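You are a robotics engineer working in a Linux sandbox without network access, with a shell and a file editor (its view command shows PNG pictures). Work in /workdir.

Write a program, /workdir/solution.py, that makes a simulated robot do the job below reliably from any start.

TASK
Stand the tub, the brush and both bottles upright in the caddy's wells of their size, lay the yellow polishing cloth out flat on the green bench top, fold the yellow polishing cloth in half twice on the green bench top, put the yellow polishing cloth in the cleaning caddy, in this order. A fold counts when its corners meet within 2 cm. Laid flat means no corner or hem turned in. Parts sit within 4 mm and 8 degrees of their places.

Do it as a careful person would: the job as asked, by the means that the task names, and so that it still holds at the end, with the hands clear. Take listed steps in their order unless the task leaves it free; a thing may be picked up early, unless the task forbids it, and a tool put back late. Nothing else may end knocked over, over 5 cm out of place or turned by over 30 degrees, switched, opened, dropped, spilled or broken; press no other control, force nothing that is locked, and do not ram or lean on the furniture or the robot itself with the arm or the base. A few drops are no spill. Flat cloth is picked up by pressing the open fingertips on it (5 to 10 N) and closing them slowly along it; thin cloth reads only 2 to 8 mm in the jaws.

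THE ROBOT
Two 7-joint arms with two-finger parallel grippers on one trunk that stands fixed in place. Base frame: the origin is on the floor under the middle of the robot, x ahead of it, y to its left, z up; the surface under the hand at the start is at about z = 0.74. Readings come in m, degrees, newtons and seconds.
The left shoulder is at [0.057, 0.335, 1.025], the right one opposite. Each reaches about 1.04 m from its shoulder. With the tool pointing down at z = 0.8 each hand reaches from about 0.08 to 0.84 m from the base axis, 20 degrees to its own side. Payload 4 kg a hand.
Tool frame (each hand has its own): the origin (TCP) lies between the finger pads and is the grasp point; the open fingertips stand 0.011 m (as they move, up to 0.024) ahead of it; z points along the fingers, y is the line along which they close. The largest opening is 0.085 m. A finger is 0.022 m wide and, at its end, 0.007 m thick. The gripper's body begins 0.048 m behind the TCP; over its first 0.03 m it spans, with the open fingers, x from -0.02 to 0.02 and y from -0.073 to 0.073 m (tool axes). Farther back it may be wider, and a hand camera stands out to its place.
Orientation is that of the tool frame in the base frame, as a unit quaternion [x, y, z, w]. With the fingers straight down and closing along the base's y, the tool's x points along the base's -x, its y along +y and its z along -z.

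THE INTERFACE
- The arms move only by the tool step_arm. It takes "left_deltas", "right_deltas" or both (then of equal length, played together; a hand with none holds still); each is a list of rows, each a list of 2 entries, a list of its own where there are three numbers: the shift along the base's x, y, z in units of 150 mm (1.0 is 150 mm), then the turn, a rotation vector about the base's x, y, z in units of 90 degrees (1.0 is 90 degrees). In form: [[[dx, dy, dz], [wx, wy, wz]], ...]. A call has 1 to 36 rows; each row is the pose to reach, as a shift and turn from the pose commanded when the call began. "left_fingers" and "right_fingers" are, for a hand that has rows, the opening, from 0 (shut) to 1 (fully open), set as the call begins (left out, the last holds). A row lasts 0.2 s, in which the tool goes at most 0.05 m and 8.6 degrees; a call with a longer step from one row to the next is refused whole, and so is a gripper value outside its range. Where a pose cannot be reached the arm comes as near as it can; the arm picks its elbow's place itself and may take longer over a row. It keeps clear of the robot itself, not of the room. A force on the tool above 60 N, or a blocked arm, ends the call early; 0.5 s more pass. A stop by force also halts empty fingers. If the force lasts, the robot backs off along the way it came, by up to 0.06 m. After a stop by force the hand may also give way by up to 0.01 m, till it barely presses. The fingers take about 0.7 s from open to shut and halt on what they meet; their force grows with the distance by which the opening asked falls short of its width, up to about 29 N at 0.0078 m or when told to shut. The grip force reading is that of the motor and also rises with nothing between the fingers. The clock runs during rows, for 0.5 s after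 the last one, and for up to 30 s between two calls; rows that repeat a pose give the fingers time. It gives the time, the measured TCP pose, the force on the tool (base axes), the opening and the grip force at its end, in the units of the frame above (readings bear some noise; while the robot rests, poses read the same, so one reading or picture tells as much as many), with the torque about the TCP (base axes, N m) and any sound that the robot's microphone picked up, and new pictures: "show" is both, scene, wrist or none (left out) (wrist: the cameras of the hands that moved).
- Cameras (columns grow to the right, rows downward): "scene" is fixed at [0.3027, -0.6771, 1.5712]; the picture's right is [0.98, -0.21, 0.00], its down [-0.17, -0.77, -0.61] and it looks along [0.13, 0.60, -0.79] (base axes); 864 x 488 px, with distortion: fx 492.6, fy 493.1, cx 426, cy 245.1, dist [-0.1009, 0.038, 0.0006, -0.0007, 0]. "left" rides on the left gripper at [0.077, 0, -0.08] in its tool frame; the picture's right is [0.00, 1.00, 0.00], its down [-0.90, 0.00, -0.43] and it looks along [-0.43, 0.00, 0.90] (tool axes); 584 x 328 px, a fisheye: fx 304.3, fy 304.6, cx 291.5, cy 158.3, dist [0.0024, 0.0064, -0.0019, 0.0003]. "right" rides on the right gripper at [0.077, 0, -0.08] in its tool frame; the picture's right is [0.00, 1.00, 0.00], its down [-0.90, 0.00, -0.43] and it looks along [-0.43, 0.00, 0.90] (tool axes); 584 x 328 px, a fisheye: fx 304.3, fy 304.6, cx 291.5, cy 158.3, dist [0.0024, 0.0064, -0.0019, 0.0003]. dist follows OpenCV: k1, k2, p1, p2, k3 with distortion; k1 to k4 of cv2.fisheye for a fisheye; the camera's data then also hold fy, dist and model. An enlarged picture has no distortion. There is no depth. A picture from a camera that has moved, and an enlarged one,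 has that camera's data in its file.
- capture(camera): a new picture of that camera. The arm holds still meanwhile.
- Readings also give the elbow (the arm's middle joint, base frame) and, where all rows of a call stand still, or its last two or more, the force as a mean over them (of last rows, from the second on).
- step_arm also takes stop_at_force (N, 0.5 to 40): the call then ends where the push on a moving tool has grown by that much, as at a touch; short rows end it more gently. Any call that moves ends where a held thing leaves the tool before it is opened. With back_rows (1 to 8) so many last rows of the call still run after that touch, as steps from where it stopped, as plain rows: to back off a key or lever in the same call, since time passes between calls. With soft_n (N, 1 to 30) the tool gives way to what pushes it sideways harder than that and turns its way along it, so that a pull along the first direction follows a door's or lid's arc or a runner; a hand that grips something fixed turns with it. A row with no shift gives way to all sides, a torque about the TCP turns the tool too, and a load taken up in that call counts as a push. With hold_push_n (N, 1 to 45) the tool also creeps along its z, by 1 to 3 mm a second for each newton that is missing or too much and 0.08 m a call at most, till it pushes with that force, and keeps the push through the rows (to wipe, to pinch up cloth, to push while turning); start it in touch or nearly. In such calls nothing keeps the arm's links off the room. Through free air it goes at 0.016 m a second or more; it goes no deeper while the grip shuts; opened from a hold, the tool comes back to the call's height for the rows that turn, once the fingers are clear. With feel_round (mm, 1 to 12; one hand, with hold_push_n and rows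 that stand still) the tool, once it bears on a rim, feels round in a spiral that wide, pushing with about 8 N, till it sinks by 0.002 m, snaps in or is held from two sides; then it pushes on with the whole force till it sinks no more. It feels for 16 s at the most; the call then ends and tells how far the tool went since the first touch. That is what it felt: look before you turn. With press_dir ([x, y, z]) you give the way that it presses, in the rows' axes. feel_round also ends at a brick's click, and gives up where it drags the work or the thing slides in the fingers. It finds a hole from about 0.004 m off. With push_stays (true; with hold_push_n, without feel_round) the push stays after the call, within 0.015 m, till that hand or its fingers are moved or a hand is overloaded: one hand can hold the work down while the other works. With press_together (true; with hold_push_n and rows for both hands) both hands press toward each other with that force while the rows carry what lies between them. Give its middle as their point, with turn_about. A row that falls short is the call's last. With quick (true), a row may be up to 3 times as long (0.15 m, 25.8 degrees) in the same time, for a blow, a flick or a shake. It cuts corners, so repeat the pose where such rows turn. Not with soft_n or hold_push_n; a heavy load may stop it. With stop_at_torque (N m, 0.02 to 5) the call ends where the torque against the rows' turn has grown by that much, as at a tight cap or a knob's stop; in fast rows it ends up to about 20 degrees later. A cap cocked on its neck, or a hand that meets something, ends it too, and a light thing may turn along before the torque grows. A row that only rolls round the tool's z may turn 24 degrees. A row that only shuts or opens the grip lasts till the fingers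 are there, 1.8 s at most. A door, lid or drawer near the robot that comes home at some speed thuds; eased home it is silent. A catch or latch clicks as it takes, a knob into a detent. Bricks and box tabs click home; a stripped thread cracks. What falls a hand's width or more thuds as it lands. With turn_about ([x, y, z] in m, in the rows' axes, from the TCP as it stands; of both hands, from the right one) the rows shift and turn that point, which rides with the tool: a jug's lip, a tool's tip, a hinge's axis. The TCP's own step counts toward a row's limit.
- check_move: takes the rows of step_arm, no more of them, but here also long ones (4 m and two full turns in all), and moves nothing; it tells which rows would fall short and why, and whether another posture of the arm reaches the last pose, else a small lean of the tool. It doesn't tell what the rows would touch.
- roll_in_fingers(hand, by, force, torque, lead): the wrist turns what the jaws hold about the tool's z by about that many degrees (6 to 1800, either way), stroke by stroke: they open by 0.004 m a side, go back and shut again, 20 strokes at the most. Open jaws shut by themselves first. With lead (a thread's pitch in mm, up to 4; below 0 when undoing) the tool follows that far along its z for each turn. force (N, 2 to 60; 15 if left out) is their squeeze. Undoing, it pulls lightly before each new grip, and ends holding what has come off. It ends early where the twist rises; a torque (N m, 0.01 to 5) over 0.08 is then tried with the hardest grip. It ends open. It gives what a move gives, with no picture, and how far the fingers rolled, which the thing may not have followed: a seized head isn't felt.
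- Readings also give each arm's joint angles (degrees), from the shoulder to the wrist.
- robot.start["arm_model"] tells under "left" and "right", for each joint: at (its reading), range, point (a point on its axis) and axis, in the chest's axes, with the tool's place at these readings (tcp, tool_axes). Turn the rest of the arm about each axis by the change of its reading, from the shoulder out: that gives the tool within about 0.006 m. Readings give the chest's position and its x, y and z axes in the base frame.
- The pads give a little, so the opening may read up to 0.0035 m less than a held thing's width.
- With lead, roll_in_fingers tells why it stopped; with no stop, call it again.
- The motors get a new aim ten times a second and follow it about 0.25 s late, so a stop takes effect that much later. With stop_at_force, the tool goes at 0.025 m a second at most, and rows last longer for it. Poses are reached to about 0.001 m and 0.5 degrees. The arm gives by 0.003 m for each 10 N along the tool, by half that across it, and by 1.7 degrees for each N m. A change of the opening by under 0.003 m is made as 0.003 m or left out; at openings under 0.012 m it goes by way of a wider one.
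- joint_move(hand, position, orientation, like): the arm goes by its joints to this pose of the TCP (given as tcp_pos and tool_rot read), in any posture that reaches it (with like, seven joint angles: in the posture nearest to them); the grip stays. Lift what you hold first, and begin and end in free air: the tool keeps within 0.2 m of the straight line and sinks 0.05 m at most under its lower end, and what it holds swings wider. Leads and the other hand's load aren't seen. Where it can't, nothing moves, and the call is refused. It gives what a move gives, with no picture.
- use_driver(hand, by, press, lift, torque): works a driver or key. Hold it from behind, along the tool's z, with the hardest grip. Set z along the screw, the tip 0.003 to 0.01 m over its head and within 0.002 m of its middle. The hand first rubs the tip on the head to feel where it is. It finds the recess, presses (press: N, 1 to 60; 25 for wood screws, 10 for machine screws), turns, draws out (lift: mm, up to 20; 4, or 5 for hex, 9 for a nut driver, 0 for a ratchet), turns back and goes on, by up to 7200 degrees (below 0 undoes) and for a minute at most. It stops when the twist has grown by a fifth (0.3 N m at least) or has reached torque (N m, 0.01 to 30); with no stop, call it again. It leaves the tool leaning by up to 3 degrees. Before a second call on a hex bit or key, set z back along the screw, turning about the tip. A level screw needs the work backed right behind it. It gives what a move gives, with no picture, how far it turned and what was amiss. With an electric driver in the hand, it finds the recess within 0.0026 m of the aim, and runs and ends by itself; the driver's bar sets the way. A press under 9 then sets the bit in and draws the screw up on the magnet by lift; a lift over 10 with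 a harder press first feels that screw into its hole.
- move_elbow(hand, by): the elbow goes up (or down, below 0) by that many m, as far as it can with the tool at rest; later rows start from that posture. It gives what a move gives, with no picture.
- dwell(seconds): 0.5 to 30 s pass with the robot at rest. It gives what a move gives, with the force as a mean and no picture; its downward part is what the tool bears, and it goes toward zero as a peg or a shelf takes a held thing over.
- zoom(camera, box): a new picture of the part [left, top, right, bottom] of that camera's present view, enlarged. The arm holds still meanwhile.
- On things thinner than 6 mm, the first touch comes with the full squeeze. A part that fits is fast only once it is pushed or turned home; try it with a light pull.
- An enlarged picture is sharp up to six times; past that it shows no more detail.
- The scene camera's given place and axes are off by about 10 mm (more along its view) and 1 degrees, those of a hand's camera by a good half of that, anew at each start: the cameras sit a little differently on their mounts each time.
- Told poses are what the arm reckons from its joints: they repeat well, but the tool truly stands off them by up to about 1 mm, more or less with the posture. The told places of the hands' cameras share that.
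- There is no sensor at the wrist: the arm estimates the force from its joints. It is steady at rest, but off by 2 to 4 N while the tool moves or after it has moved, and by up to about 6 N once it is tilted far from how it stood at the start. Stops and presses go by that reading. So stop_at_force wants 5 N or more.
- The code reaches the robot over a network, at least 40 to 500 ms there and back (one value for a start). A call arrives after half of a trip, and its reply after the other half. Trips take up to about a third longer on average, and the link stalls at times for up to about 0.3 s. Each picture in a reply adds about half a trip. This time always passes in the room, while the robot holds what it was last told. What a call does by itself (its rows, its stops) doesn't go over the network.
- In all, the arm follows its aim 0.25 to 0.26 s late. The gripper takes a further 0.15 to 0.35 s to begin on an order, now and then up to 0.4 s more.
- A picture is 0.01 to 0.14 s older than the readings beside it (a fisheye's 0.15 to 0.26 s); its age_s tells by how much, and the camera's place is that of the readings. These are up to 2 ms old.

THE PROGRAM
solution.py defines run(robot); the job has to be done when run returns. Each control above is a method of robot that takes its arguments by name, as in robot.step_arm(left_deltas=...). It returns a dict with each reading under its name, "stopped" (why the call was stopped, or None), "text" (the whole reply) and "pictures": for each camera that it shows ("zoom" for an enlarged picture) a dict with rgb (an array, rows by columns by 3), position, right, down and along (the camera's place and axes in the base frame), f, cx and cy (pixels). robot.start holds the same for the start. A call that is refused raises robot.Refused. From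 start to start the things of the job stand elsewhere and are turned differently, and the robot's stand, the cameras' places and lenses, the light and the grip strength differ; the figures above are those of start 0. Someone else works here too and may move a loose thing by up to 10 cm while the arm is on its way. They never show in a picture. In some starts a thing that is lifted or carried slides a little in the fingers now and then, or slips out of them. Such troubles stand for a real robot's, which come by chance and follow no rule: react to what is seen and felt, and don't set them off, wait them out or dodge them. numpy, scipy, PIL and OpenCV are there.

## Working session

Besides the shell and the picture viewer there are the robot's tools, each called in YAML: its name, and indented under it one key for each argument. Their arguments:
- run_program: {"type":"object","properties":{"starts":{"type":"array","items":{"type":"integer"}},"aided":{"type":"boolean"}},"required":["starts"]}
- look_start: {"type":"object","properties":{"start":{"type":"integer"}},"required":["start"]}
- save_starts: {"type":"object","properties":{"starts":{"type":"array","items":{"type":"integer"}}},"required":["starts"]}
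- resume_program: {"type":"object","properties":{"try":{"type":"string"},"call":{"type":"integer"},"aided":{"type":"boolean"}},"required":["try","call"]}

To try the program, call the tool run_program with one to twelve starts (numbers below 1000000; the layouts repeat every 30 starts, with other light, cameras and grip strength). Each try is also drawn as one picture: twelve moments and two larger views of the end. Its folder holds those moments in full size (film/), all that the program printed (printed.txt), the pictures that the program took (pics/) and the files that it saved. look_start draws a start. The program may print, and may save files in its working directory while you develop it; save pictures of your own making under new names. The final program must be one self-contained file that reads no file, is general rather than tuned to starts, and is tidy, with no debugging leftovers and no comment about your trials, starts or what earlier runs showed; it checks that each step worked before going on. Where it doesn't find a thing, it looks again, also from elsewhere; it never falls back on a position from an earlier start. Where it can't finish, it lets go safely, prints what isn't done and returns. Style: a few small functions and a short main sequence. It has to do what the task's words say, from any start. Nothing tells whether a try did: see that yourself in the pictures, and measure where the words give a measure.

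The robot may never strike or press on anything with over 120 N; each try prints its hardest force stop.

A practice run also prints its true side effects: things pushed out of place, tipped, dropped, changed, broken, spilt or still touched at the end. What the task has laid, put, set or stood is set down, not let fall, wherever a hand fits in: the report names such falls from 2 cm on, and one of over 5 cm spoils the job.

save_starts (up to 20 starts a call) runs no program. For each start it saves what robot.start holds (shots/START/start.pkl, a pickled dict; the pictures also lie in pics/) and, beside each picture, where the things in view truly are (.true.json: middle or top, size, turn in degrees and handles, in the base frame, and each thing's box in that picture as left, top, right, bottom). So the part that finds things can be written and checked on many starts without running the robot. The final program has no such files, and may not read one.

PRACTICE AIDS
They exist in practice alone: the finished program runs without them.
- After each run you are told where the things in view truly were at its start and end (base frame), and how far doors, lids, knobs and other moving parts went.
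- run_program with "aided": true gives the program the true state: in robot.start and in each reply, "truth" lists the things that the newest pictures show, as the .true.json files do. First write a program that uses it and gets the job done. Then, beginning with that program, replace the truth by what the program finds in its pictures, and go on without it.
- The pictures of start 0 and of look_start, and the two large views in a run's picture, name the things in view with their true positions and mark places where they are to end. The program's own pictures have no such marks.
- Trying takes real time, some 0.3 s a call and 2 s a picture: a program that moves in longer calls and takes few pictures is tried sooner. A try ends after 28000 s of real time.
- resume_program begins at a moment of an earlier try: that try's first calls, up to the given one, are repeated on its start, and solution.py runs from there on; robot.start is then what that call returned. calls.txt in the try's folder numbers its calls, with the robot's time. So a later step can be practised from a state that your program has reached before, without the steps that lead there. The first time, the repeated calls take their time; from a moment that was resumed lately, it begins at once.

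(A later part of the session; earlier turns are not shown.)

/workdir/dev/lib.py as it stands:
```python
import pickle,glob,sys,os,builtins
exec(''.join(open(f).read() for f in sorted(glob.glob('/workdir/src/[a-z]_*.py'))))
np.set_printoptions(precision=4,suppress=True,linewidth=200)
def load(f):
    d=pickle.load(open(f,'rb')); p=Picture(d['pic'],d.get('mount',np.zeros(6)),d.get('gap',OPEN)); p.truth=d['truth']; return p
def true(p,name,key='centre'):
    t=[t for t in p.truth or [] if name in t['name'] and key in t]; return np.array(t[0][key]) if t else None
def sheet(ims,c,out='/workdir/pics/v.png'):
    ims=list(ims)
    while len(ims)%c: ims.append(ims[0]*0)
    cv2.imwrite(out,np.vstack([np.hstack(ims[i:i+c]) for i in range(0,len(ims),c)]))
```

run_program:
  starts: [4,14,24,10,23,11,17,3,6,15,18,7]
  aided: true

```text
start 4: the program ran to its end; ended at 271 s after 105 calls; force stops 0; side effects: none; picture: runs/054_start4/film.png
truly, at the start (base frame, m): cleaning caddy middle [0.44, 0.063, 0.754], turned -92.0 degrees; green swab tub middle [0.258, 0.167, 0.78], turned -92.0 degrees; blue screen spray middle [0.252, 0.037, 0.792], turned -92.0 degrees; red keyboard brush middle [0.255, 0.099, 0.78], turned -92.0 degrees; orange dropper bottle middle [0.25, -0.021, 0.779], turned -92.0 degrees; yellow polishing cloth middle [0.395, -0.337, 0.759], its own corners [[0.462, -0.36, 0.741], [0.472, -0.266, 0.741], [0.305, -0.354, 0.741], [0.391, -0.463, 0.741]], 25% lying open; green bench top top [0.53, -0.355, 0.74], turned -90.0 degrees; cleaning caddy top [0.441, 0.097, 0.744], turned -92.0 degrees; bottle tray middle [0.254, 0.079, 0.744], turned -92.0 degrees
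truly, at the end (base frame, m): cleaning caddy middle [0.44, 0.063, 0.754], turned -92.0 degrees; green swab tub middle [0.258, 0.167, 0.78], turned -92.0 degrees; blue screen spray middle [0.252, 0.037, 0.792], turned -92.0 degrees; red keyboard brush middle [0.255, 0.099, 0.78], turned -92.0 degrees; orange dropper bottle middle [0.25, -0.021, 0.779], turned -92.0 degrees; yellow polishing cloth middle [0.479, 0.11, 0.752], its own corners [[0.542, 0.024, 0.757], [0.544, 0.046, 0.782], [0.535, 0.041, 0.774], [0.539, 0.031, 0.754]], 24% lying open; green bench top top [0.53, -0.355, 0.74], turned -90.0 degrees; cleaning caddy top [0.441, 0.097, 0.744], turned -92.0 degrees; bottle tray middle [0.254, 0.079, 0.744], turned -92.0 degrees

start 14: the program ran to its end; ended at 293 s after 99 calls; force stops 0; side effects: none; picture: runs/054_start14/film.png
truly, at the start (base frame, m): cleaning caddy middle [0.444, 0.074, 0.754], turned -91.0 degrees; green swab tub middle [0.265, 0.16, 0.78], turned -96.0 degrees; blue screen spray middle [0.251, 0.03, 0.792], turned -96.0 degrees; red keyboard brush middle [0.257, 0.092, 0.78], turned -96.0 degrees; orange dropper bottle middle [0.244, -0.027, 0.779], turned -96.0 degrees; yellow polishing cloth middle [0.395, -0.337, 0.759], its own corners [[0.462, -0.36, 0.741], [0.472, -0.266, 0.741], [0.305, -0.354, 0.741], [0.391, -0.463, 0.741]], 25% lying open; green bench top top [0.53, -0.355, 0.74], turned -90.0 degrees; cleaning caddy top [0.445, 0.108, 0.744], turned -91.0 degrees; bottle tray middle [0.255, 0.072, 0.744], turned -96.0 degrees
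truly, at the end (base frame, m): cleaning caddy middle [0.444, 0.074, 0.754], turned -91.0 degrees; green swab tub middle [0.265, 0.16, 0.78], turned -96.0 degrees; blue screen spray middle [0.251, 0.03, 0.792], turned -96.0 degrees; red keyboard brush middle [0.257, 0.092, 0.78], turned -96.0 degrees; orange dropper bottle middle [0.244, -0.027, 0.779], turned -96.0 degrees; yellow polishing cloth middle [0.485, 0.116, 0.752], its own corners [[0.548, 0.042, 0.772], [0.546, 0.049, 0.786], [0.54, 0.04, 0.772], [0.547, 0.043, 0.759]], 24% lying open; green bench top top [0.53, -0.355, 0.74], turned -90.0 degrees; cleaning caddy top [0.445, 0.108, 0.744], turned -91.0 degrees; bottle tray middle [0.255, 0.072, 0.744], turned -96.0 degrees

start 24: the program ran to its end; ended at 506 s after 202 calls; force stops 0; side effects: polishing cloth is still touched; picture: runs/054_start24/film.png
truly, at the start (base frame, m): cleaning caddy middle [0.54, 0.059, 0.754], turned -89.0 degrees; green swab tub middle [0.352, 0.177, 0.78], turned -89.0 degrees; blue screen spray middle [0.354, 0.047, 0.792], turned -89.0 degrees; red keyboard brush middle [0.353, 0.109, 0.78], turned -89.0 degrees; orange dropper bottle middle [0.355, -0.011, 0.779], turned -89.0 degrees; yellow polishing cloth middle [0.495, -0.337, 0.759], its own corners [[0.562, -0.36, 0.741], [0.572, -0.266, 0.741], [0.405, -0.354, 0.741], [0.491, -0.463, 0.741]], 25% lying open; green bench top top [0.63, -0.355, 0.74], turned -90.0 degrees; cleaning caddy top [0.54, 0.093, 0.744], turned -89.0 degrees; bottle tray middle [0.353, 0.089, 0.744], turned -89.0 degrees
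truly, at the end (base frame, m): cleaning caddy middle [0.54, 0.059, 0.754], turned -89.0 degrees; green swab tub middle [0.352, 0.177, 0.78], turned -89.0 degrees; blue screen spray middle [0.354, 0.047, 0.792], turned -89.0 degrees; red keyboard brush middle [0.353, 0.109, 0.78], turned -89.0 degrees; orange dropper bottle middle [0.355, -0.011, 0.779], turned -89.0 degrees; yellow polishing cloth middle [0.568, -0.292, 0.744], its own corners [[0.633, -0.374, 0.78], [0.406, -0.338, 0.742], [0.415, -0.343, 0.741], [0.639, -0.368, 0.765]], 43% lying open; green bench top top [0.63, -0.355, 0.74], turned -90.0 degrees; cleaning caddy top [0.54, 0.093, 0.744], turned -89.0 degrees; bottle tray middle [0.353, 0.089, 0.744], turned -89.0 degrees

start 10: the program ran to its end; ended at 243 s after 99 calls; force stops 0; side effects: none; picture: runs/054_start10/film.png
truly, at the start (base frame, m): cleaning caddy middle [0.437, 0.266, 0.754], turned -90.0 degrees; green swab tub middle [0.263, 0.325, 0.78], turned -89.0 degrees; blue screen spray middle [0.265, 0.195, 0.792], turned -89.0 degrees; red keyboard brush middle [0.264, 0.257, 0.78], turned -89.0 degrees; orange dropper bottle middle [0.266, 0.137, 0.779], turned -89.0 degrees; yellow polishing cloth middle [0.395, -0.187, 0.759], its own corners [[0.462, -0.21, 0.741], [0.472, -0.116, 0.741], [0.305, -0.204, 0.741], [0.391, -0.313, 0.741]], 25% lying open; green bench top top [0.53, -0.205, 0.74], turned -90.0 degrees; cleaning caddy top [0.437, 0.3, 0.744], turned -90.0 degrees; bottle tray middle [0.264, 0.237, 0.744], turned -89.0 degrees
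truly, at the end (base frame, m): cleaning caddy middle [0.437, 0.266, 0.754], turned -90.0 degrees; green swab tub middle [0.263, 0.325, 0.78], turned -89.0 degrees; blue screen spray middle [0.265, 0.195, 0.792], turned -89.0 degrees; red keyboard brush middle [0.264, 0.257, 0.78], turned -89.0 degrees; orange dropper bottle middle [0.266, 0.137, 0.779], turned -89.0 degrees; yellow polishing cloth middle [0.471, 0.307, 0.75], its own corners [[0.54, 0.226, 0.757], [0.539, 0.228, 0.758], [0.531, 0.226, 0.755], [0.54, 0.23, 0.755]], 25% lying open; green bench top top [0.53, -0.205, 0.74], turned -90.0 degrees; cleaning caddy top [0.437, 0.3, 0.744], turned -90.0 degrees; bottle tray middle [0.264, 0.237, 0.744], turned -89.0 degrees

start 23: the program ran to its end; ended at 619 s after 257 calls; force stops 0; side effects: polishing cloth is still touched; picture: runs/054_start23/film.png
truly, at the start (base frame, m): cleaning caddy middle [0.505, 0.27, 0.754], turned -90.0 degrees; green swab tub middle [0.331, 0.367, 0.78], turned -91.0 degrees; blue screen spray middle [0.329, 0.237, 0.792], turned -91.0 degrees; red keyboard brush middle [0.33, 0.299, 0.78], turned -91.0 degrees; orange dropper bottle middle [0.327, 0.179, 0.779], turned -91.0 degrees; yellow polishing cloth middle [0.445, -0.137, 0.759], its own corners [[0.512, -0.16, 0.741], [0.522, -0.066, 0.741], [0.355, -0.154, 0.741], [0.441, -0.263, 0.741]], 25% lying open; green bench top top [0.58, -0.155, 0.74], turned -90.0 degrees; cleaning caddy top [0.505, 0.304, 0.744], turned -90.0 degrees; bottle tray middle [0.33, 0.279, 0.744], turned -91.0 degrees
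truly, at the end (base frame, m): cleaning caddy middle [0.505, 0.27, 0.754], turned -90.0 degrees; green swab tub middle [0.331, 0.367, 0.78], turned -91.0 degrees; blue screen spray middle [0.329, 0.237, 0.792], turned -91.0 degrees; red keyboard brush middle [0.33, 0.299, 0.78], turned -91.0 degrees; yellow polishing cloth middle [0.518, -0.103, 0.745], its own corners [[0.649, -0.227, 0.745], [0.587, -0.004, 0.742], [0.35, 0.019, 0.741], [0.46, -0.223, 0.741]], 68% lying open; green bench top top [0.58, -0.155, 0.74], turned -90.0 degrees; cleaning caddy top [0.505, 0.304, 0.744], turned -90.0 degrees; bottle tray middle [0.33, 0.279, 0.744], turned -91.0 degrees

start 11: the program ran to its end; ended at 579 s after 243 calls; force stops 0; side effects: none; picture: runs/054_start11/film.png
truly, at the start (base frame, m): cleaning caddy middle [0.555, 0.22, 0.754], turned -90.0 degrees; green swab tub middle [0.363, 0.331, 0.78], turned -90.0 degrees; blue screen spray middle [0.362, 0.201, 0.792], turned -90.0 degrees; red keyboard brush middle [0.363, 0.263, 0.78], turned -90.0 degrees; orange dropper bottle middle [0.362, 0.143, 0.779], turned -90.0 degrees; yellow polishing cloth middle [0.495, -0.187, 0.759], its own corners [[0.562, -0.21, 0.741], [0.572, -0.116, 0.741], [0.405, -0.204, 0.741], [0.491, -0.313, 0.741]], 25% lying open; green bench top top [0.63, -0.205, 0.74], turned -90.0 degrees; cleaning caddy top [0.555, 0.254, 0.744], turned -90.0 degrees; bottle tray middle [0.362, 0.243, 0.744], turned -90.0 degrees
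truly, at the end (base frame, m): cleaning caddy middle [0.555, 0.22, 0.754], turned -90.0 degrees; green swab tub middle [0.363, 0.331, 0.78], turned -90.0 degrees; blue screen spray middle [0.362, 0.201, 0.792], turned -90.0 degrees; red keyboard brush middle [0.363, 0.263, 0.78], turned -90.0 degrees; orange dropper bottle middle [0.362, 0.143, 0.779], turned -90.0 degrees; yellow polishing cloth middle [0.474, -0.141, 0.743], its own corners [[0.341, -0.239, 0.767], [0.325, 0.009, 0.741], [0.626, 0.009, 0.755], [0.607, -0.282, 0.762]], 88% lying open; green bench top top [0.63, -0.205, 0.74], turned -90.0 degrees; cleaning caddy top [0.555, 0.254, 0.744], turned -90.0 degrees; bottle tray middle [0.362, 0.243, 0.744], turned -90.0 degrees

start 17: the program ran to its end; ended at 286 s after 96 calls; force stops 0; side effects: none; picture: runs/054_start17/film.png
truly, at the start (base frame, m): cleaning caddy middle [0.543, 0.221, 0.754], turned -87.0 degrees; green swab tub middle [0.362, 0.31, 0.78], turned -94.0 degrees; blue screen spray middle [0.353, 0.18, 0.792], turned -94.0 degrees; red keyboard brush middle [0.357, 0.242, 0.78], turned -94.0 degrees; orange dropper bottle middle [0.349, 0.122, 0.779], turned -94.0 degrees; yellow polishing cloth middle [0.495, -0.187, 0.759], its own corners [[0.562, -0.21, 0.741], [0.572, -0.116, 0.741], [0.405, -0.204, 0.741], [0.491, -0.313, 0.741]], 25% lying open; green bench top top [0.63, -0.205, 0.74], turned -90.0 degrees; cleaning caddy top [0.542, 0.255, 0.744], turned -87.0 degrees; bottle tray middle [0.356, 0.222, 0.744], turned -94.0 degrees
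truly, at the end (base frame, m): cleaning caddy middle [0.543, 0.221, 0.754], turned -87.0 degrees; green swab tub middle [0.362, 0.31, 0.78], turned -94.0 degrees; blue screen spray middle [0.353, 0.18, 0.792], turned -94.0 degrees; red keyboard brush middle [0.357, 0.242, 0.78], turned -94.0 degrees; orange dropper bottle middle [0.349, 0.122, 0.779], turned -94.0 degrees; yellow polishing cloth middle [0.584, 0.26, 0.751], its own corners [[0.647, 0.183, 0.77], [0.641, 0.185, 0.775], [0.642, 0.18, 0.764], [0.648, 0.193, 0.768]], 23% lying open; green bench top top [0.63, -0.205, 0.74], turned -90.0 degrees; cleaning caddy top [0.542, 0.255, 0.744], turned -87.0 degrees; bottle tray middle [0.356, 0.222, 0.744], turned -94.0 degrees

start 3: the program ran to its end; ended at 287 s after 110 calls; force stops 0; side effects: none; picture: runs/054_start3/film.png
truly, at the start (base frame, m): cleaning caddy middle [0.553, 0.17, 0.754], turned -91.0 degrees; green swab tub middle [0.357, 0.254, 0.78], turned -90.0 degrees; blue screen spray middle [0.357, 0.124, 0.792], turned -90.0 degrees; red keyboard brush middle [0.357, 0.186, 0.78], turned -90.0 degrees; orange dropper bottle middle [0.358, 0.066, 0.779], turned -90.0 degrees; yellow polishing cloth middle [0.495, -0.237, 0.759], its own corners [[0.562, -0.26, 0.741], [0.572, -0.166, 0.741], [0.405, -0.254, 0.741], [0.491, -0.363, 0.741]], 25% lying open; green bench top top [0.63, -0.255, 0.74], turned -90.0 degrees; cleaning caddy top [0.554, 0.204, 0.744], turned -91.0 degrees; bottle tray middle [0.357, 0.166, 0.744], turned -90.0 degrees
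truly, at the end (base frame, m): cleaning caddy middle [0.553, 0.17, 0.754], turned -91.0 degrees; green swab tub middle [0.357, 0.254, 0.78], turned -90.0 degrees; blue screen spray middle [0.357, 0.124, 0.792], turned -90.0 degrees; red keyboard brush middle [0.357, 0.186, 0.78], turned -90.0 degrees; orange dropper bottle middle [0.358, 0.066, 0.779], turned -90.0 degrees; yellow polishing cloth middle [0.588, 0.209, 0.75], its own corners [[0.65, 0.123, 0.757], [0.653, 0.137, 0.76], [0.652, 0.141, 0.76], [0.651, 0.128, 0.754]], 25% lying open; green bench top top [0.63, -0.255, 0.74], turned -90.0 degrees; cleaning caddy top [0.554, 0.204, 0.744], turned -91.0 degrees; bottle tray middle [0.357, 0.166, 0.744], turned -90.0 degrees

start 6: the program ran to its end; ended at 618 s after 238 calls; force stops 0; side effects: polishing cloth is still touched; picture: runs/054_start6/film.png
truly, at the start (base frame, m): cleaning caddy middle [0.549, 0.18, 0.754], turned -90.0 degrees; green swab tub middle [0.351, 0.28, 0.78], turned -88.0 degrees; blue screen spray middle [0.355, 0.15, 0.792], turned -88.0 degrees; red keyboard brush middle [0.353, 0.212, 0.78], turned -88.0 degrees; orange dropper bottle middle [0.357, 0.092, 0.779], turned -88.0 degrees; yellow polishing cloth middle [0.495, -0.237, 0.759], its own corners [[0.562, -0.26, 0.741], [0.572, -0.166, 0.741], [0.405, -0.254, 0.741], [0.491, -0.363, 0.741]], 25% lying open; green bench top top [0.63, -0.255, 0.74], turned -90.0 degrees; cleaning caddy top [0.549, 0.214, 0.744], turned -90.0 degrees; bottle tray middle [0.354, 0.192, 0.744], turned -88.0 degrees
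truly, at the end (base frame, m): cleaning caddy middle [0.549, 0.18, 0.754], turned -90.0 degrees; green swab tub middle [0.351, 0.28, 0.78], turned -88.0 degrees; blue screen spray middle [0.355, 0.15, 0.792], turned -88.0 degrees; red keyboard brush middle [0.353, 0.212, 0.78], turned -88.0 degrees; orange dropper bottle middle [0.357, 0.092, 0.779], turned -88.0 degrees; yellow polishing cloth middle [0.523, -0.209, 0.744], its own corners [[0.357, -0.066, 0.745], [0.422, -0.344, 0.748], [0.617, -0.355, 0.744], [0.655, -0.048, 0.756]], 85% lying open; green bench top top [0.63, -0.255, 0.74], turned -90.0 degrees; cleaning caddy top [0.549, 0.214, 0.744], turned -90.0 degrees; bottle tray middle [0.354, 0.192, 0.744], turned -88.0 degrees

start 15: the program ran to its end; ended at 276 s after 99 calls; force stops 0; side effects: none; picture: runs/054_start15/film.png
truly, at the start (base frame, m): cleaning caddy middle [0.499, 0.114, 0.754], turned -90.0 degrees; green swab tub middle [0.324, 0.199, 0.78], turned -91.0 degrees; blue screen spray middle [0.32, 0.069, 0.792], turned -91.0 degrees; red keyboard brush middle [0.322, 0.131, 0.78], turned -91.0 degrees; orange dropper bottle middle [0.319, 0.011, 0.779], turned -91.0 degrees; yellow polishing cloth middle [0.445, -0.287, 0.759], its own corners [[0.512, -0.31, 0.741], [0.522, -0.216, 0.741], [0.355, -0.304, 0.741], [0.441, -0.413, 0.741]], 25% lying open; green bench top top [0.58, -0.305, 0.74], turned -90.0 degrees; cleaning caddy top [0.5, 0.148, 0.744], turned -90.0 degrees; bottle tray middle [0.321, 0.111, 0.744], turned -91.0 degrees
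truly, at the end (base frame, m): cleaning caddy middle [0.499, 0.114, 0.754], turned -90.0 degrees; green swab tub middle [0.324, 0.199, 0.78], turned -91.0 degrees; blue screen spray middle [0.32, 0.069, 0.792], turned -91.0 degrees; red keyboard brush middle [0.322, 0.131, 0.78], turned -91.0 degrees; orange dropper bottle middle [0.319, 0.011, 0.779], turned -91.0 degrees; yellow polishing cloth middle [0.542, 0.157, 0.752], its own corners [[0.601, 0.083, 0.773], [0.594, 0.085, 0.778], [0.596, 0.08, 0.769], [0.603, 0.085, 0.771]], 22% lying open; green bench top top [0.58, -0.305, 0.74], turned -90.0 degrees; cleaning caddy top [0.5, 0.148, 0.744], turned -90.0 degrees; bottle tray middle [0.321, 0.111, 0.744], turned -91.0 degrees

start 18: the program ran to its end; ended at 258 s after 102 calls; force stops 0; side effects: none; picture: runs/054_start18/film.png
truly, at the start (base frame, m): cleaning caddy middle [0.495, 0.184, 0.754], turned -93.0 degrees; green swab tub middle [0.319, 0.274, 0.78], turned -95.0 degrees; blue screen spray middle [0.308, 0.144, 0.792], turned -95.0 degrees; red keyboard brush middle [0.313, 0.206, 0.78], turned -95.0 degrees; orange dropper bottle middle [0.303, 0.086, 0.779], turned -95.0 degrees; yellow polishing cloth middle [0.445, -0.237, 0.759], its own corners [[0.512, -0.26, 0.741], [0.522, -0.166, 0.741], [0.355, -0.254, 0.741], [0.441, -0.363, 0.741]], 25% lying open; green bench top top [0.58, -0.255, 0.74], turned -90.0 degrees; cleaning caddy top [0.496, 0.218, 0.744], turned -93.0 degrees; bottle tray middle [0.312, 0.186, 0.744], turned -95.0 degrees
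truly, at the end (base frame, m): cleaning caddy middle [0.495, 0.184, 0.754], turned -93.0 degrees; green swab tub middle [0.319, 0.274, 0.78], turned -95.0 degrees; blue screen spray middle [0.308, 0.144, 0.792], turned -95.0 degrees; red keyboard brush middle [0.313, 0.206, 0.78], turned -95.0 degrees; orange dropper bottle middle [0.303, 0.086, 0.779], turned -95.0 degrees; yellow polishing cloth middle [0.534, 0.23, 0.751], its own corners [[0.598, 0.155, 0.772], [0.591, 0.165, 0.782], [0.588, 0.159, 0.775], [0.593, 0.17, 0.752]], 24% lying open; green bench top top [0.58, -0.255, 0.74], turned -90.0 degrees; cleaning caddy top [0.496, 0.218, 0.744], turned -93.0 degrees; bottle tray middle [0.312, 0.186, 0.744], turned -95.0 degrees

start 7: the program ran to its end; ended at 274 s after 99 calls; force stops 0; side effects: none; picture: runs/054_start7/film.png
truly, at the start (base frame, m): cleaning caddy middle [0.44, 0.168, 0.754], turned -88.0 degrees; green swab tub middle [0.268, 0.258, 0.78], turned -90.0 degrees; blue screen spray middle [0.268, 0.128, 0.792], turned -90.0 degrees; red keyboard brush middle [0.268, 0.19, 0.78], turned -90.0 degrees; orange dropper bottle middle [0.268, 0.07, 0.779], turned -90.0 degrees; yellow polishing cloth middle [0.395, -0.237, 0.759], its own corners [[0.462, -0.26, 0.741], [0.472, -0.166, 0.741], [0.305, -0.254, 0.741], [0.391, -0.363, 0.741]], 25% lying open; green bench top top [0.53, -0.255, 0.74], turned -90.0 degrees; cleaning caddy top [0.439, 0.202, 0.744], turned -88.0 degrees; bottle tray middle [0.268, 0.17, 0.744], turned -90.0 degrees
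truly, at the end (base frame, m): cleaning caddy middle [0.44, 0.168, 0.754], turned -88.0 degrees; green swab tub middle [0.268, 0.258, 0.78], turned -90.0 degrees; blue screen spray middle [0.268, 0.128, 0.792], turned -90.0 degrees; red keyboard brush middle [0.268, 0.19, 0.78], turned -90.0 degrees; orange dropper bottle middle [0.268, 0.07, 0.779], turned -90.0 degrees; yellow polishing cloth middle [0.483, 0.215, 0.752], its own corners [[0.543, 0.14, 0.775], [0.538, 0.146, 0.778], [0.539, 0.14, 0.77], [0.545, 0.142, 0.771]], 22% lying open; green bench top top [0.53, -0.255, 0.74], turned -90.0 degrees; cleaning caddy top [0.439, 0.202, 0.744], turned -88.0 degrees; bottle tray middle [0.268, 0.17, 0.744], turned -90.0 degrees
```

```bash
cd /workdir; for s in 4 14 10 17 3 15 18 7 24 23 11 6; do echo "== $s"; grep -E "RESULT (after|variant|forced|  pinched)|Trying" runs/054_start$s/log.txt | sed 's/RESULT //; s/TRUE //' | awk -v s=$s '{ if (s==24||s==23||s==11||s==6 || /after [45]|variant/) print }' | cut -c1-170; done; cat dev/aft.py
```

```text
== 4
variant {'shut': 0.007, 'rej': -1}
after 4 12 [158 157 159 164] [1 2 3 5] open 0.27 top 0.76 edges [7, 19, 5, 19] diag [18, 22] z [3, 9, 11, 1]
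after 5 18 [177 144 154 149] [3 6 4 6] open 0.24 top 0.782 edges [8, 33, 13, 22] diag [25, 32] z [16, 41, 33, 13]
== 14
variant {'shut': 0.0055, 'rej': -1}
after 4 10 [158 159 158 164] [3 3 3 2] open 0.27 top 0.761 edges [6, 9, 9, 11] diag [9, 15] z [2, 8, 11, 0]
after 5 16 [162 144 160 143] [1 4 5 3] open 0.24 top 0.786 edges [13, 15, 17, 15] diag [8, 27] z [31, 45, 31, 18]
== 10
variant {'shut': 0.0055, 'rej': -1}
after 4 10 [165 157 156 157] [2 2 3 6] open 0.27 top 0.759 edges [7, 9, 7, 15] diag [13, 15] z [0, 5, 6, 0]
after 5 16 [160 147 161 153] [1 3 5 2] open 0.25 top 0.768 edges [4, 2, 8, 9] diag [9, 3] z [16, 17, 14, 14]
== 17
variant {'shut': 0.007, 'rej': -1}
after 4 9 [161 155 156 159] [5 2 4 1] open 0.27 top 0.76 edges [9, 11, 5, 16] diag [13, 16] z [2, 13, 14, 0]
after 5 15 [164 139 158 144] [4 3 4 2] open 0.23 top 0.775 edges [10, 8, 12, 14] diag [8, 12] z [29, 34, 23, 27]
== 3
variant {'shut': 0.0055, 'rej': -1}
after 4 10 [158 159 162 164] [ 2  3 11  3] open 0.27 top 0.76 edges [6, 22, 12, 24] diag [26, 23] z [5, 12, 10, 3]
after 5 16 [175 148 161 153] [2 4 6 4] open 0.25 top 0.773 edges [5, 14, 4, 14] diag [18, 11] z [16, 19, 19, 13]
== 15
variant {'shut': 0.0055, 'rej': -1}
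after 4 10 [159 159 156 157] [3 2 3 2] open 0.27 top 0.757 edges [6, 10, 6, 15] diag [15, 13] z [4, 14, 16, 2]
after 5 16 [165 145 159 141] [2 2 3 3] open 0.22 top 0.778 edges [3, 8, 10, 8] diag [7, 11] z [32, 37, 28, 30]
== 18
variant {'shut': 0.007, 'rej': -1}
after 4 11 [157 157 158 163] [1 3 3 2] open 0.27 top 0.762 edges [23, 18, 5, 29] diag [18, 33] z [0, 16, 17, 2]
after 5 17 [164 149 159 144] [4 4 4 3] open 0.24 top 0.782 edges [25, 15, 9, 25] diag [11, 30] z [31, 41, 34, 11]
== 7
variant {'shut': 0.0055, 'rej': -1}
after 4 10 [158 156 156 158] [1 1 3 4] open 0.27 top 0.756 edges [5, 9, 3, 12] diag [12, 10] z [2, 11, 13, 1]
after 5 16 [166 135 158 146] [2 3 4 2] open 0.22 top 0.779 edges [4, 8, 10, 6] diag [6, 10] z [34, 37, 29, 30]
== 24
variant {'shut': 0.007, 'rej': 4}
after 0 2 [168 224 220  49] [23 31 22 19] open 0.25 top 0.803 edges [125, 94, 188, 138] diag [157, 213] z [0, 0, 0, 0]
  pinched [0.0024, 0.0024]
after 1 5 [289 285 314 314] [10  4  9 10] open 0.92 top 0.771 edges [314, 312, 291, 261] diag [417, 413] z [2, 0, 30, 0]
  pinched [0.0024, 0.0024]
after 2 6 [313 309 310 312] [3 6 7 5] open 0.99 top 0.754 edges [307, 312, 306, 306] diag [437, 433] z [2, 0, 11, 0]
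  pinched [0.0028, 0.0024]
after 3 7 [310 155 319 157] [1 8 4 1] open 0.52 top 0.756 edges [7, 315, 3, 314] diag [317, 311] z [10, 0, 0, 8]
  pinched [0.006, 0.0048]
after 4 12 [154 157 158 163] [2 2 3 3] open 0.27 top 0.762 edges [5, 15, 10, 13] diag [11, 16] z [2, 5, 11, 0]
forced
  pinched [0.0028, 0.004]
after 1 15 [148 162 160 151] [15  4  6  3] open 0.25 top 0.776 edges [8, 33, 41, 77] diag [73, 36] z [1, 0, 0, 0]
  pinched [0.0032, 0.0028]
after 1 16 [158 273 151 265] [14  3  3  9] open 0.43 top 0.78 edges [17, 231, 8, 226] diag [223, 234] z [39, 1, 0, 24]
Trying again: a hand did not reach the cloth
after 1 17 [158 273 151 265] [14  4  3 10] open 0.43 top 0.78 edges [17, 230, 8, 226] diag [223, 233] z [39, 2, 0, 24]
  pinched [0.0]
Trying again: a pinch took no cloth
after 0 19 [158 273 151 264] [14  3  4  9] open 0.43 top 0.78 edges [17, 230, 8, 226] diag [223, 233] z [39, 2, 0, 24]
Trying again: a hand did not reach the cloth
after 1 20 [158 273 151 264] [14  3  3  9] open 0.43 top 0.78 edges [17, 231, 9, 226] diag [223, 234] z [39, 2, 0, 24]
Trying again: a hand did not reach the cloth
after 1 21 [158 273 151 265] [14  3  3  9] open 0.43 top 0.78 edges [17, 231, 9, 226] diag [223, 234] z [39, 2, 0, 24]
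Trying again: a hand did not reach the cloth
after 1 22 [158 272 151 265] [14  3  3  9] open 0.43 top 0.78 edges [17, 231, 9, 226] diag [223, 234] z [39, 2, 0, 24]
  pinched [0.0]
Trying again: a pinch took no cloth
after 0 24 [158 273 151 265] [14  3  3  9] open 0.43 top 0.78 edges [17, 231, 9, 226] diag [223, 234] z [39, 2, 0, 24]
Trying again: a hand did not reach the cloth
after 1 25 [158 273 152 265] [14  3  4  9] open 0.43 top 0.78 edges [17, 231, 9, 226] diag [223, 234] z [39, 2, 0, 24]
Trying again: a hand did not reach the cloth
after 1 26 [158 273 151 265] [14  3  3  9] open 0.43 top 0.78 edges [17, 231, 9, 226] diag [223, 234] z [39, 2, 0, 24]
Trying again: a hand did not reach the cloth
== 23
variant {'shut': 0.007, 'rej': 5}
after 0 1 [165 217 217  53] [21 29 20 19] open 0.25 top 0.803 edges [125, 94, 188, 138] diag [157, 213] z [0, 0, 0, 0]
  pinched [0.0024, 0.0021]
after 1 2 [288 308 321 308] [12  7  7  9] open 0.95 top 0.758 edges [311, 313, 288, 277] diag [421, 419] z [0, 0, 13, 0]
  pinched [0.0024, 0.0024]
after 2 3 [313 312 312 313] [5 6 8 4] open 0.98 top 0.752 edges [306, 313, 307, 311] diag [440, 434] z [1, 0, 1, 5]
  pinched [0.0028, 0.0028]
after 3 4 [158 315 155 319] [1 1 5 7] open 0.52 top 0.754 edges [6, 316, 3, 315] diag [318, 312] z [0, 0, 0, 0]
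  pinched [0.0056, 0.0049]
after 4 9 [158 157 158 159] [1 2 3 3] open 0.26 top 0.759 edges [5, 10, 3, 14] diag [12, 12] z [1, 11, 13, 0]
  pinched [0.0073, 0.008]
after 5 15 [161 148 159 154] [2 3 5 1] open 0.25 top 0.768 edges [6, 8, 5, 9] diag [6, 10] z [17, 24, 21, 14]
forced
  pinched [0.0077]
after 0 19 [184 172  75 217] [11  3  3 18] open 0.24 top 0.783 edges [79, 61, 56, 196] diag [117, 140] z [0, 1, 0, 0]
  pinched [0.0, 0.0024]
Trying again: a pinch took no cloth
after 1 22 [192 156  83 241] [16  8 12 29] open 0.25 top 0.78 edges [86, 60, 55, 198] diag [115, 144] z [0, 1, 0, 0]
Trying again: a hand did not reach the cloth
after 1 25 [180 160  88 235] [14 11 10 25] open 0.25 top 0.781 edges [83, 62, 53, 197] diag [116, 144] z [0, 0, 0, 0]
  pinched [0.0018, 0.0024]
after 1 26 [224 161 243 133] [42 12 16 37] open 0.33 top 0.783 edges [227, 51, 63, 116] diag [110, 178] z [2, 0, 4, 0]
  pinched [0.0028]
after 0 29 [114 274 179 181] [27 61 15 19] open 0.28 top 0.786 edges [129, 54, 191, 99] diag [153, 145] z [35, 12, 1, 10]
  pinched [0.0021, 0.0024]
after 1 32 [238 299 261 267] [18  3  7 20] open 0.72 top 0.775 edges [280, 241, 286, 176] diag [357, 342] z [0, 15, 0, 15]
  pinched [0.0018, 0.0024]
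after 1 33 [259 280 264 247] [40  7 16 16] open 0.69 top 0.78 edges [182, 217, 265, 264] diag [384, 256] z [1, 6, 0, 0]
  pinched [0.0021, 0.0]
Trying again: a pinch took no cloth
after 1 34 [265 274 264 245] [39 10 12 14] open 0.69 top 0.779 edges [187, 219, 257, 261] diag [383, 255] z [3, 5, 0, 0]
  pinched [0.0]
Trying again: a pinch took no cloth
after 0 36 [265 274 264 245] [39 10 12 14] open 0.69 top 0.779 edges [187, 219, 257, 261] diag [383, 255] z [3, 5, 0, 0]
  pinched [0.0, 0.0024]
Trying again: a pinch took no cloth
== 11
variant {'shut': 0.0055, 'rej': 4}
after 0 1 [167 224 220  49] [24 29 23 20] open 0.25 top 0.803 edges [125, 94, 188, 138] diag [157, 213] z [0, 0, 0, 0]
  pinched [0.0024, 0.0029]
after 1 2 [293 310 316 310] [ 7  6  6 10] open 0.96 top 0.757 edges [313, 313, 300, 286] diag [435, 422] z [0, 0, 11, 0]
  pinched [0.0024, 0.0024]
after 2 3 [312 313 313 310] [3 6 7 4] open 0.99 top 0.753 edges [305, 309, 308, 311] diag [437, 434] z [1, 0, 2, 0]
  pinched [0.0029, 0.0024]
after 3 4 [311 156 320 156] [1 6 7 2] open 0.52 top 0.755 edges [5, 313, 5, 317] diag [318, 312] z [4, 0, 0, 4]
  pinched [0.0079, 0.0076]
after 4 9 [160 156 158 162] [3 3 4 0] open 0.27 top 0.761 edges [3, 11, 10, 13] diag [12, 14] z [1, 8, 13, 0]
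forced
  pinched [0.0029, 0.0053]
after 1 11 [153 167 160 154] [7 5 4 3] open 0.26 top 0.773 edges [2, 10, 23, 29] diag [27, 11] z [1, 0, 0, 2]
Trying again: a hand did not reach the cloth
after 1 13 [154 168 159 155] [7 4 4 4] open 0.26 top 0.773 edges [2, 10, 24, 29] diag [27, 10] z [1, 0, 0, 2]
Trying again: a hand did not reach the cloth
after 1 15 [153 167 159 155] [7 4 4 4] open 0.26 top 0.773 edges [4, 10, 24, 25] diag [28, 11] z [1, 0, 0, 3]
  pinched [0.0065]
after 0 19 [152 323 163 256] [19 22 12 14] open 0.45 top 0.764 edges [7, 220, 28, 207] diag [212, 216] z [17, 0, 0, 13]
  pinched [0.0048, 0.0024]
after 1 20 [161 328 261 234] [ 6 12  9  8] open 0.59 top 0.766 edges [219, 214, 60, 241] diag [184, 300] z [0, 1, 15, 0]
  pinched [0.0008, 0.0024]
Trying again: a pinch took no cloth
after 1 21 [161 326 259 231] [ 5 17  6  4] open 0.58 top 0.764 edges [224, 205, 58, 240] diag [178, 296] z [0, 1, 15, 0]
  pinched [0.0029, 0.004]
after 1 22 [149 323 269 310] [ 2 11  3  4] open 0.65 top 0.766 edges [228, 309, 185, 209] diag [193, 395] z [0, 12, 2, 0]
  pinched [0.0024]
after 0 24 [190 156 156 280] [28 22 34 28] open 0.33 top 0.776 edges [35, 156, 141, 56] diag [84, 160] z [15, 0, 0, 20]
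  pinched [0.0029, 0.0036]
after 1 25 [261 178 279 261] [ 9  4 15 17] open 0.61 top 0.777 edges [236, 208, 120, 281] diag [327, 208] z [36, 1, 0, 2]
  pinched [0.0103, 0.0024]
after 1 26 [277 314 282 312] [ 5  4  4 15] open 0.89 top 0.765 edges [277, 252, 313, 288] diag [391, 407] z [16, 0, 14, 12]
  pinched [0.0024, 0.0032]
== 6
variant {'shut': 0.007, 'rej': 4}
after 0 1 [174 220 209  51] [29 20 20 21] open 0.25 top 0.803 edges [125, 94, 188, 138] diag [157, 213] z [0, 0, 0, 0]
  pinched [0.0013, 0.0026]
Trying again: stopped in row 18 (left hand): the held thing left the tool; the commanded pose is now the measured one
after 1 2 [215 260 276 266] [38 10 59 14] open 0.44 top 0.775 edges [229, 109, 188, 207] diag [96, 335] z [0, 2, 0, 0]
  pinched [0.0, 0.0029]
Trying again: a pinch took no cloth
after 1 3 [258 273 243 208] [11 55  9 29] open 0.43 top 0.776 edges [226, 104, 188, 207] diag [101, 328] z [0, 0, 0, 0]
  pinched [0.0, 0.0112]
Trying again: a pinch took no cloth
after 1 4 [260 269 259 203] [ 9 53 16 36] open 0.45 top 0.775 edges [234, 93, 188, 208] diag [116, 327] z [0, 0, 0, 0]
  pinched [0.0]
Trying again: a pinch took no cloth
after 0 6 [208 262 266 253] [36  9 50 15] open 0.45 top 0.775 edges [234, 93, 188, 208] diag [116, 327] z [0, 0, 0, 0]
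  pinched [0.0026, 0.0032]
after 1 7 [247 316 253 303] [ 9  1  5 19] open 0.78 top 0.774 edges [213, 229, 256, 306] diag [378, 327] z [2, 10, 13, 8]
  pinched [0.0019, 0.0038]
after 1 8 [244 304 237 305] [ 8  6  4 13] open 0.75 top 0.759 edges [198, 307, 156, 314] diag [385, 326] z [6, 0, 0, 0]
  pinched [0.0029, 0.0016]
after 1 9 [271 303 226 326] [16  3 10 41] open 0.77 top 0.769 edges [229, 270, 145, 278] diag [248, 392] z [0, 13, 10, 7]
  pinched [0.0026]
after 0 11 [134 216  92 236] [25 13  8 44] open 0.24 top 0.798 edges [78, 29, 184, 137] diag [172, 104] z [0, 13, 0, 0]
  pinched [0.0026, 0.0032]
after 1 12 [245 245 321 216] [25 12 31 12] open 0.66 top 0.774 edges [241, 295, 108, 253] diag [302, 329] z [3, 0, 0, 1]
  pinched [0.0026, 0.0032]
after 1 13 [287 265 311 225] [10  6 41  6] open 0.73 top 0.771 edges [239, 276, 102, 281] diag [321, 317] z [3, 11, 0, 19]
  pinched [0.0029, 0.0029]
after 1 14 [299 305 321 190] [11 15 10 11] open 0.74 top 0.774 edges [297, 261, 173, 306] diag [409, 297] z [22, 19, 0, 19]
  pinched [0.0026, 0.0026]
after 2 15 [314 303 311 311] [ 4  8  8 28] open 0.96 top 0.764 edges [298, 281, 275, 296] diag [433, 379] z [8, 5, 0, 23]
  pinched [0.0026, 0.0019]
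after 2 16 [311 304 313 311] [ 5  5  5 21] open 0.97 top 0.76 edges [302, 281, 290, 306] diag [439, 393] z [9, 18, 0, 18]
  pinched [0.0026, 0.0029]
after 2 17 [315 310 311 305] [ 3  7  9 20] open 0.97 top 0.763 edges [302, 286, 282, 299] diag [434, 391] z [6, 18, 0, 22]
  pinched [0.0026, 0.0035]
# aft.py run start:idx,... [half] -> rectified views (x up) at 'RESULT after' looks
exec(open('/workdir/dev/lib.py').read()); import re
ims=[]; half=float(sys.argv[3]) if len(sys.argv)>3 else .2; W=int(sys.argv[4]) if len(sys.argv)>4 else 400
for spec in sys.argv[2].split(','):
    s,idx=spec.split(':'); d=f'/workdir/runs/{sys.argv[1]}_start{s}'; A=re.findall(r'RESULT after (\d) (\d+)',open(d+'/log.txt').read())
    for i in (range(len(A)) if idx=='*' else map(int,idx.split('+'))):
        p=load(glob.glob(f'{d}/{int(A[i][1]):03d}_*.pkl')[0]); o=trace_cloth(p,.743)[0]; c=(o.min(0)+o.max(0))/2; st=2*half/W
        g=grid(c,half,st)[::-1,::-1][:W,:W]; im=np.uint8(np.clip(p.sample(p.rgb,g,.743),0,255))[:,:,::-1].copy(); px=lambda xy:(int((c[1]+half-xy[1])/st),int((c[0]+half-xy[0])/st))
        C=true(p,'cloth','own_corners')
        if C is not None:
            for k,q in enumerate(C): cv2.circle(im,px(q),2,(0,0,255),-1); cv2.putText(im,str(k),px(q),0,.5,(255,0,0),1)
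        cv2.putText(im,f'{s}:{i} after {A[i][0]}',(4,14),0,.5,(0,0,255),1); ims.append(im)
sheet(ims,int(sys.argv[5]) if len(sys.argv)>5 else 4)
```

```bash
cd /workdir; S=4 W=330 python3 dev/t_end.py 054 >/dev/null; python3 - <<'EOF'
import cv2,numpy as np
im=cv2.imread('/workdir/pics/v.png'); W=330
t=[im[r*W:(r+1)*W,c*W:(c+1)*W] for r in range(2) for c in range(6)]
cv2.imwrite('/workdir/pics/v.png',np.vstack([np.hstack(t[i:i+4]) for i in (0,4,8)]))
EOF
cat dev/t_f6.py; python3 dev/t_f6.py 054; cat dev/t_f8.py
```

```text
# flip: error budget. all in the strip frame (a, v), mm
import re,glob,sys,numpy as np
R=[]
for r in sys.argv[1:]:
  for d in sorted(glob.glob(f'/workdir/runs/{r}_start*'),key=lambda d:int(d.split('start')[1])):
    T=open(d+'/log.txt').read(); m=re.search(r"\['pinch', 'fold_again'\]",T)
    if not m: continue
    pics=lambda s:[np.array(eval(x)) for x in re.findall(r"pic \d+ \w+ \[.*?\] (\[\[.*?\]\])",s)]
    C=pics(T[:m.start()])[-1]; rest=T[m.start():]
    a=C[0]+C[3]-C[1]-C[2]; a[2]=0; a/=np.linalg.norm(a); v=np.array([-a[1],a[0],0]); B=np.array([a,v]).T
    hands=lambda key:[np.array([x[0].split(),x[1].split()],float) for x in re.findall(key+r" s \| l \[(.*?)\] .*\| r \[(.*?)\]",rest)]
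    Hp=hands(r"\['pinch', 'fold_again'\]"); Hc=hands(r"\['carry', 'fold_again'\]")
    if "_corner" not in rest or "stroke" not in rest or " pic " not in rest[rest.find("stroke"):]: continue
    i=rest.find("['far_corner'" if 'far_corner' in rest else "['sight_corner'"); M=pics(rest[rest.rfind('#',0,i):])[0]; j=rest.find("['stroke'"); S=pics(rest[i:j]); E=pics(rest[j:])[0]
    f=lambda x:'%4d%4d'%tuple(np.round(1000*x@B)); bot=lambda X:(X[0]+X[3])/2; top=lambda X:(X[1]+X[2])/2; H=Hc[1][1]
    g=re.findall(r"\['carry', 'fold_again'\] s .*?g([\d.]+)/.*g([\d.]+)/",rest)[0]
    print(f"{d.split('/')[-1].replace('start',''):7s} g{g[0]:>4},{g[1]:>4} pinch-c1{f(Hp[0][1]-C[1])} |mid c1-H{f(M[1]-Hc[0][1])}{1000*(M[1]-Hc[0][1])[2]+24:4.0f} c2-H{f(M[2]-Hc[0][1])}{1000*(M[2]-Hc[0][1])[2]+24:4.0f} |H-bot{f(H-bot(M))} |pre c1-H{f(S[-1][1]-H) if S else ''} |c1-H{f(E[1]-H)} c2-H{f(E[2]-H)} bot moved{f(bot(E)-bot(M))} |t-b{f(top(E)-bot(E))}")
054_3   g 8.4,11.2 pinch-c1  10  19 |mid c1-H  -5 -16  12 c2-H  -8  -3  -3 |H-bot -23  17 |pre c1-H |c1-H  49 -16 c2-H  44  -5 bot moved   6  -8 |t-b  17  14
054_4   g 8.0,11.5 pinch-c1  13  17 |mid c1-H  -5 -18   8 c2-H  -6 -18   0 |H-bot -19  16 |pre c1-H |c1-H  45 -22 c2-H  41 -19 bot moved   7  -9 |t-b  17   5
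054_7   g 7.9, 3.1 pinch-c1  13  18 |mid c1-H  -1 -17  28 c2-H  -1 -17   1 |H-bot -39  14 |pre c1-H |c1-H  48 -15 c2-H  44 -15 bot moved  10  -1 |t-b  -3   0
054_10  g10.0, 2.8 pinch-c1  15  22 |mid c1-H   0 -22  33 c2-H  -1 -11  18 |H-bot -38  13 |pre c1-H |c1-H  43 -25 c2-H  36 -21 bot moved   8  -1 |t-b  -7  -9
054_11  g 7.9, 7.6 pinch-c1  12  16 |mid c1-H  -5 -16  15 c2-H   0 -13  -3 |H-bot -32  14 |pre c1-H |c1-H  40 -22 c2-H  33 -16 bot moved   1   0 |t-b   3  -5
054_14  g 6.0,11.6 pinch-c1  15  17 |mid c1-H  -4 -16  10 c2-H  -3 -13   4 |H-bot -32  15 |pre c1-H |c1-H  42 -19 c2-H  34 -16 bot moved   1   0 |t-b   5  -2
054_15  g 5.6, 6.3 pinch-c1  14  17 |mid c1-H  -2 -16   6 c2-H  -3 -14  -1 |H-bot -37  14 |pre c1-H |c1-H  36 -18 c2-H  30 -16 bot moved   1  -1 |t-b  -5  -2
054_17  g 4.8, 8.7 pinch-c1  12  21 |mid c1-H  -2 -17   6 c2-H  -4 -18  -1 |H-bot -35  15 |pre c1-H |c1-H  38 -22 c2-H  32 -22 bot moved   1  -2 |t-b  -1  -6
054_18  g 4.7, 8.1 pinch-c1  11  19 |mid c1-H  -2 -15   7 c2-H  -2 -16  -2 |H-bot -21  13 |pre c1-H |c1-H  40 -20 c2-H  35 -18 bot moved   0   0 |t-b  16  -6
054_23  g 5.6, 4.9 pinch-c1  12  19 |mid c1-H  -2 -18   4 c2-H  -2 -16  -1 |H-bot -39  15 |pre c1-H |c1-H  44 -19 c2-H  46 -17 bot moved   3  -1 |t-b   3  -2
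054_24  g 6.0, 4.0 pinch-c1  17  17 |mid c1-H  -1  -8  19 c2-H   0 -14  -2 |H-bot -32  16 |pre c1-H |c1-H  51 -15 c2-H  43 -16 bot moved   4  -1 |t-b  11   1
# flip pinch: finger faces relative to the hems against the outcome
import re,glob,sys,numpy as np
rows=[]
for r in sys.argv[1:]:
  for d in sorted(glob.glob(f'/workdir/runs/{r}_start*'),key=lambda d:int(d.split('start')[1])):
    T=open(d+'/log.txt').read(); m=re.search(r"\['pinch', 'fold_again'\]",T)
    if not m: continue
    pics=lambda s:[np.array(eval(x)) for x in re.findall(r"pic \d+ \w+ \[.*?\] (\[\[.*?\]\])",s)]
    if not pics(T[:m.start()]): continue
    C=pics(T[:m.start()])[-1]; rest=T[m.start():]
    a=C[0]+C[3]-C[1]-C[2]; a[2]=0; a/=np.linalg.norm(a); v=np.array([-a[1],a[0],0]); B=np.array([a,v]).T
    L=re.findall(r"t=([\d.]+) \['pinch', 'fold_again'\] s \| l \[(.*?)\] .*\| r \[(.*?)\] F(\[.*?\]) g([\d.]+)/(\d+)",rest); H=np.array(L[0][2].split(),float); G=float(L[0][4])
    if "_corner" not in rest or "stroke" not in rest or " pic " not in rest[rest.find("stroke"):]: continue
    i=rest.find("['far_corner'" if 'far_corner' in rest else "['sight_corner'"); M=pics(rest[rest.rfind('#',0,i):])[0]; E=pics(rest[rest.find("['stroke'"):])[0]
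    g=float(re.findall(r"\['carry', 'fold_again'\] s .*?g([\d.]+)/.*g([\d.]+)/",rest)[0][1])
    h1,h2=1000*(H-C[1])@B,1000*(H-C[2])@B; lost=1000*np.linalg.norm(M[2]-M[1]); e=1000*max(np.linalg.norm(p-q) for p in E for q in E)
    rows.append((h2[0]+G/2,f"{d.split('/')[-1].replace('start',''):8s} G{G:.0f} c2 out{h2[0]-G/2:5.1f} in{h2[0]+G/2:5.1f} lat{h2[1]:3.0f} | c1 out{h1[0]-G/2:5.1f} in{h1[0]+G/2:5.1f} lat{h1[1]:3.0f} z{1000*C[1][2]-740:3.0f}| g{g:5.1f} c2-c1{lost:4.0f} {'LOST' if lost>25 else '    '} end {e:.0f}"))
for r in sorted(rows): print(r[1])
```

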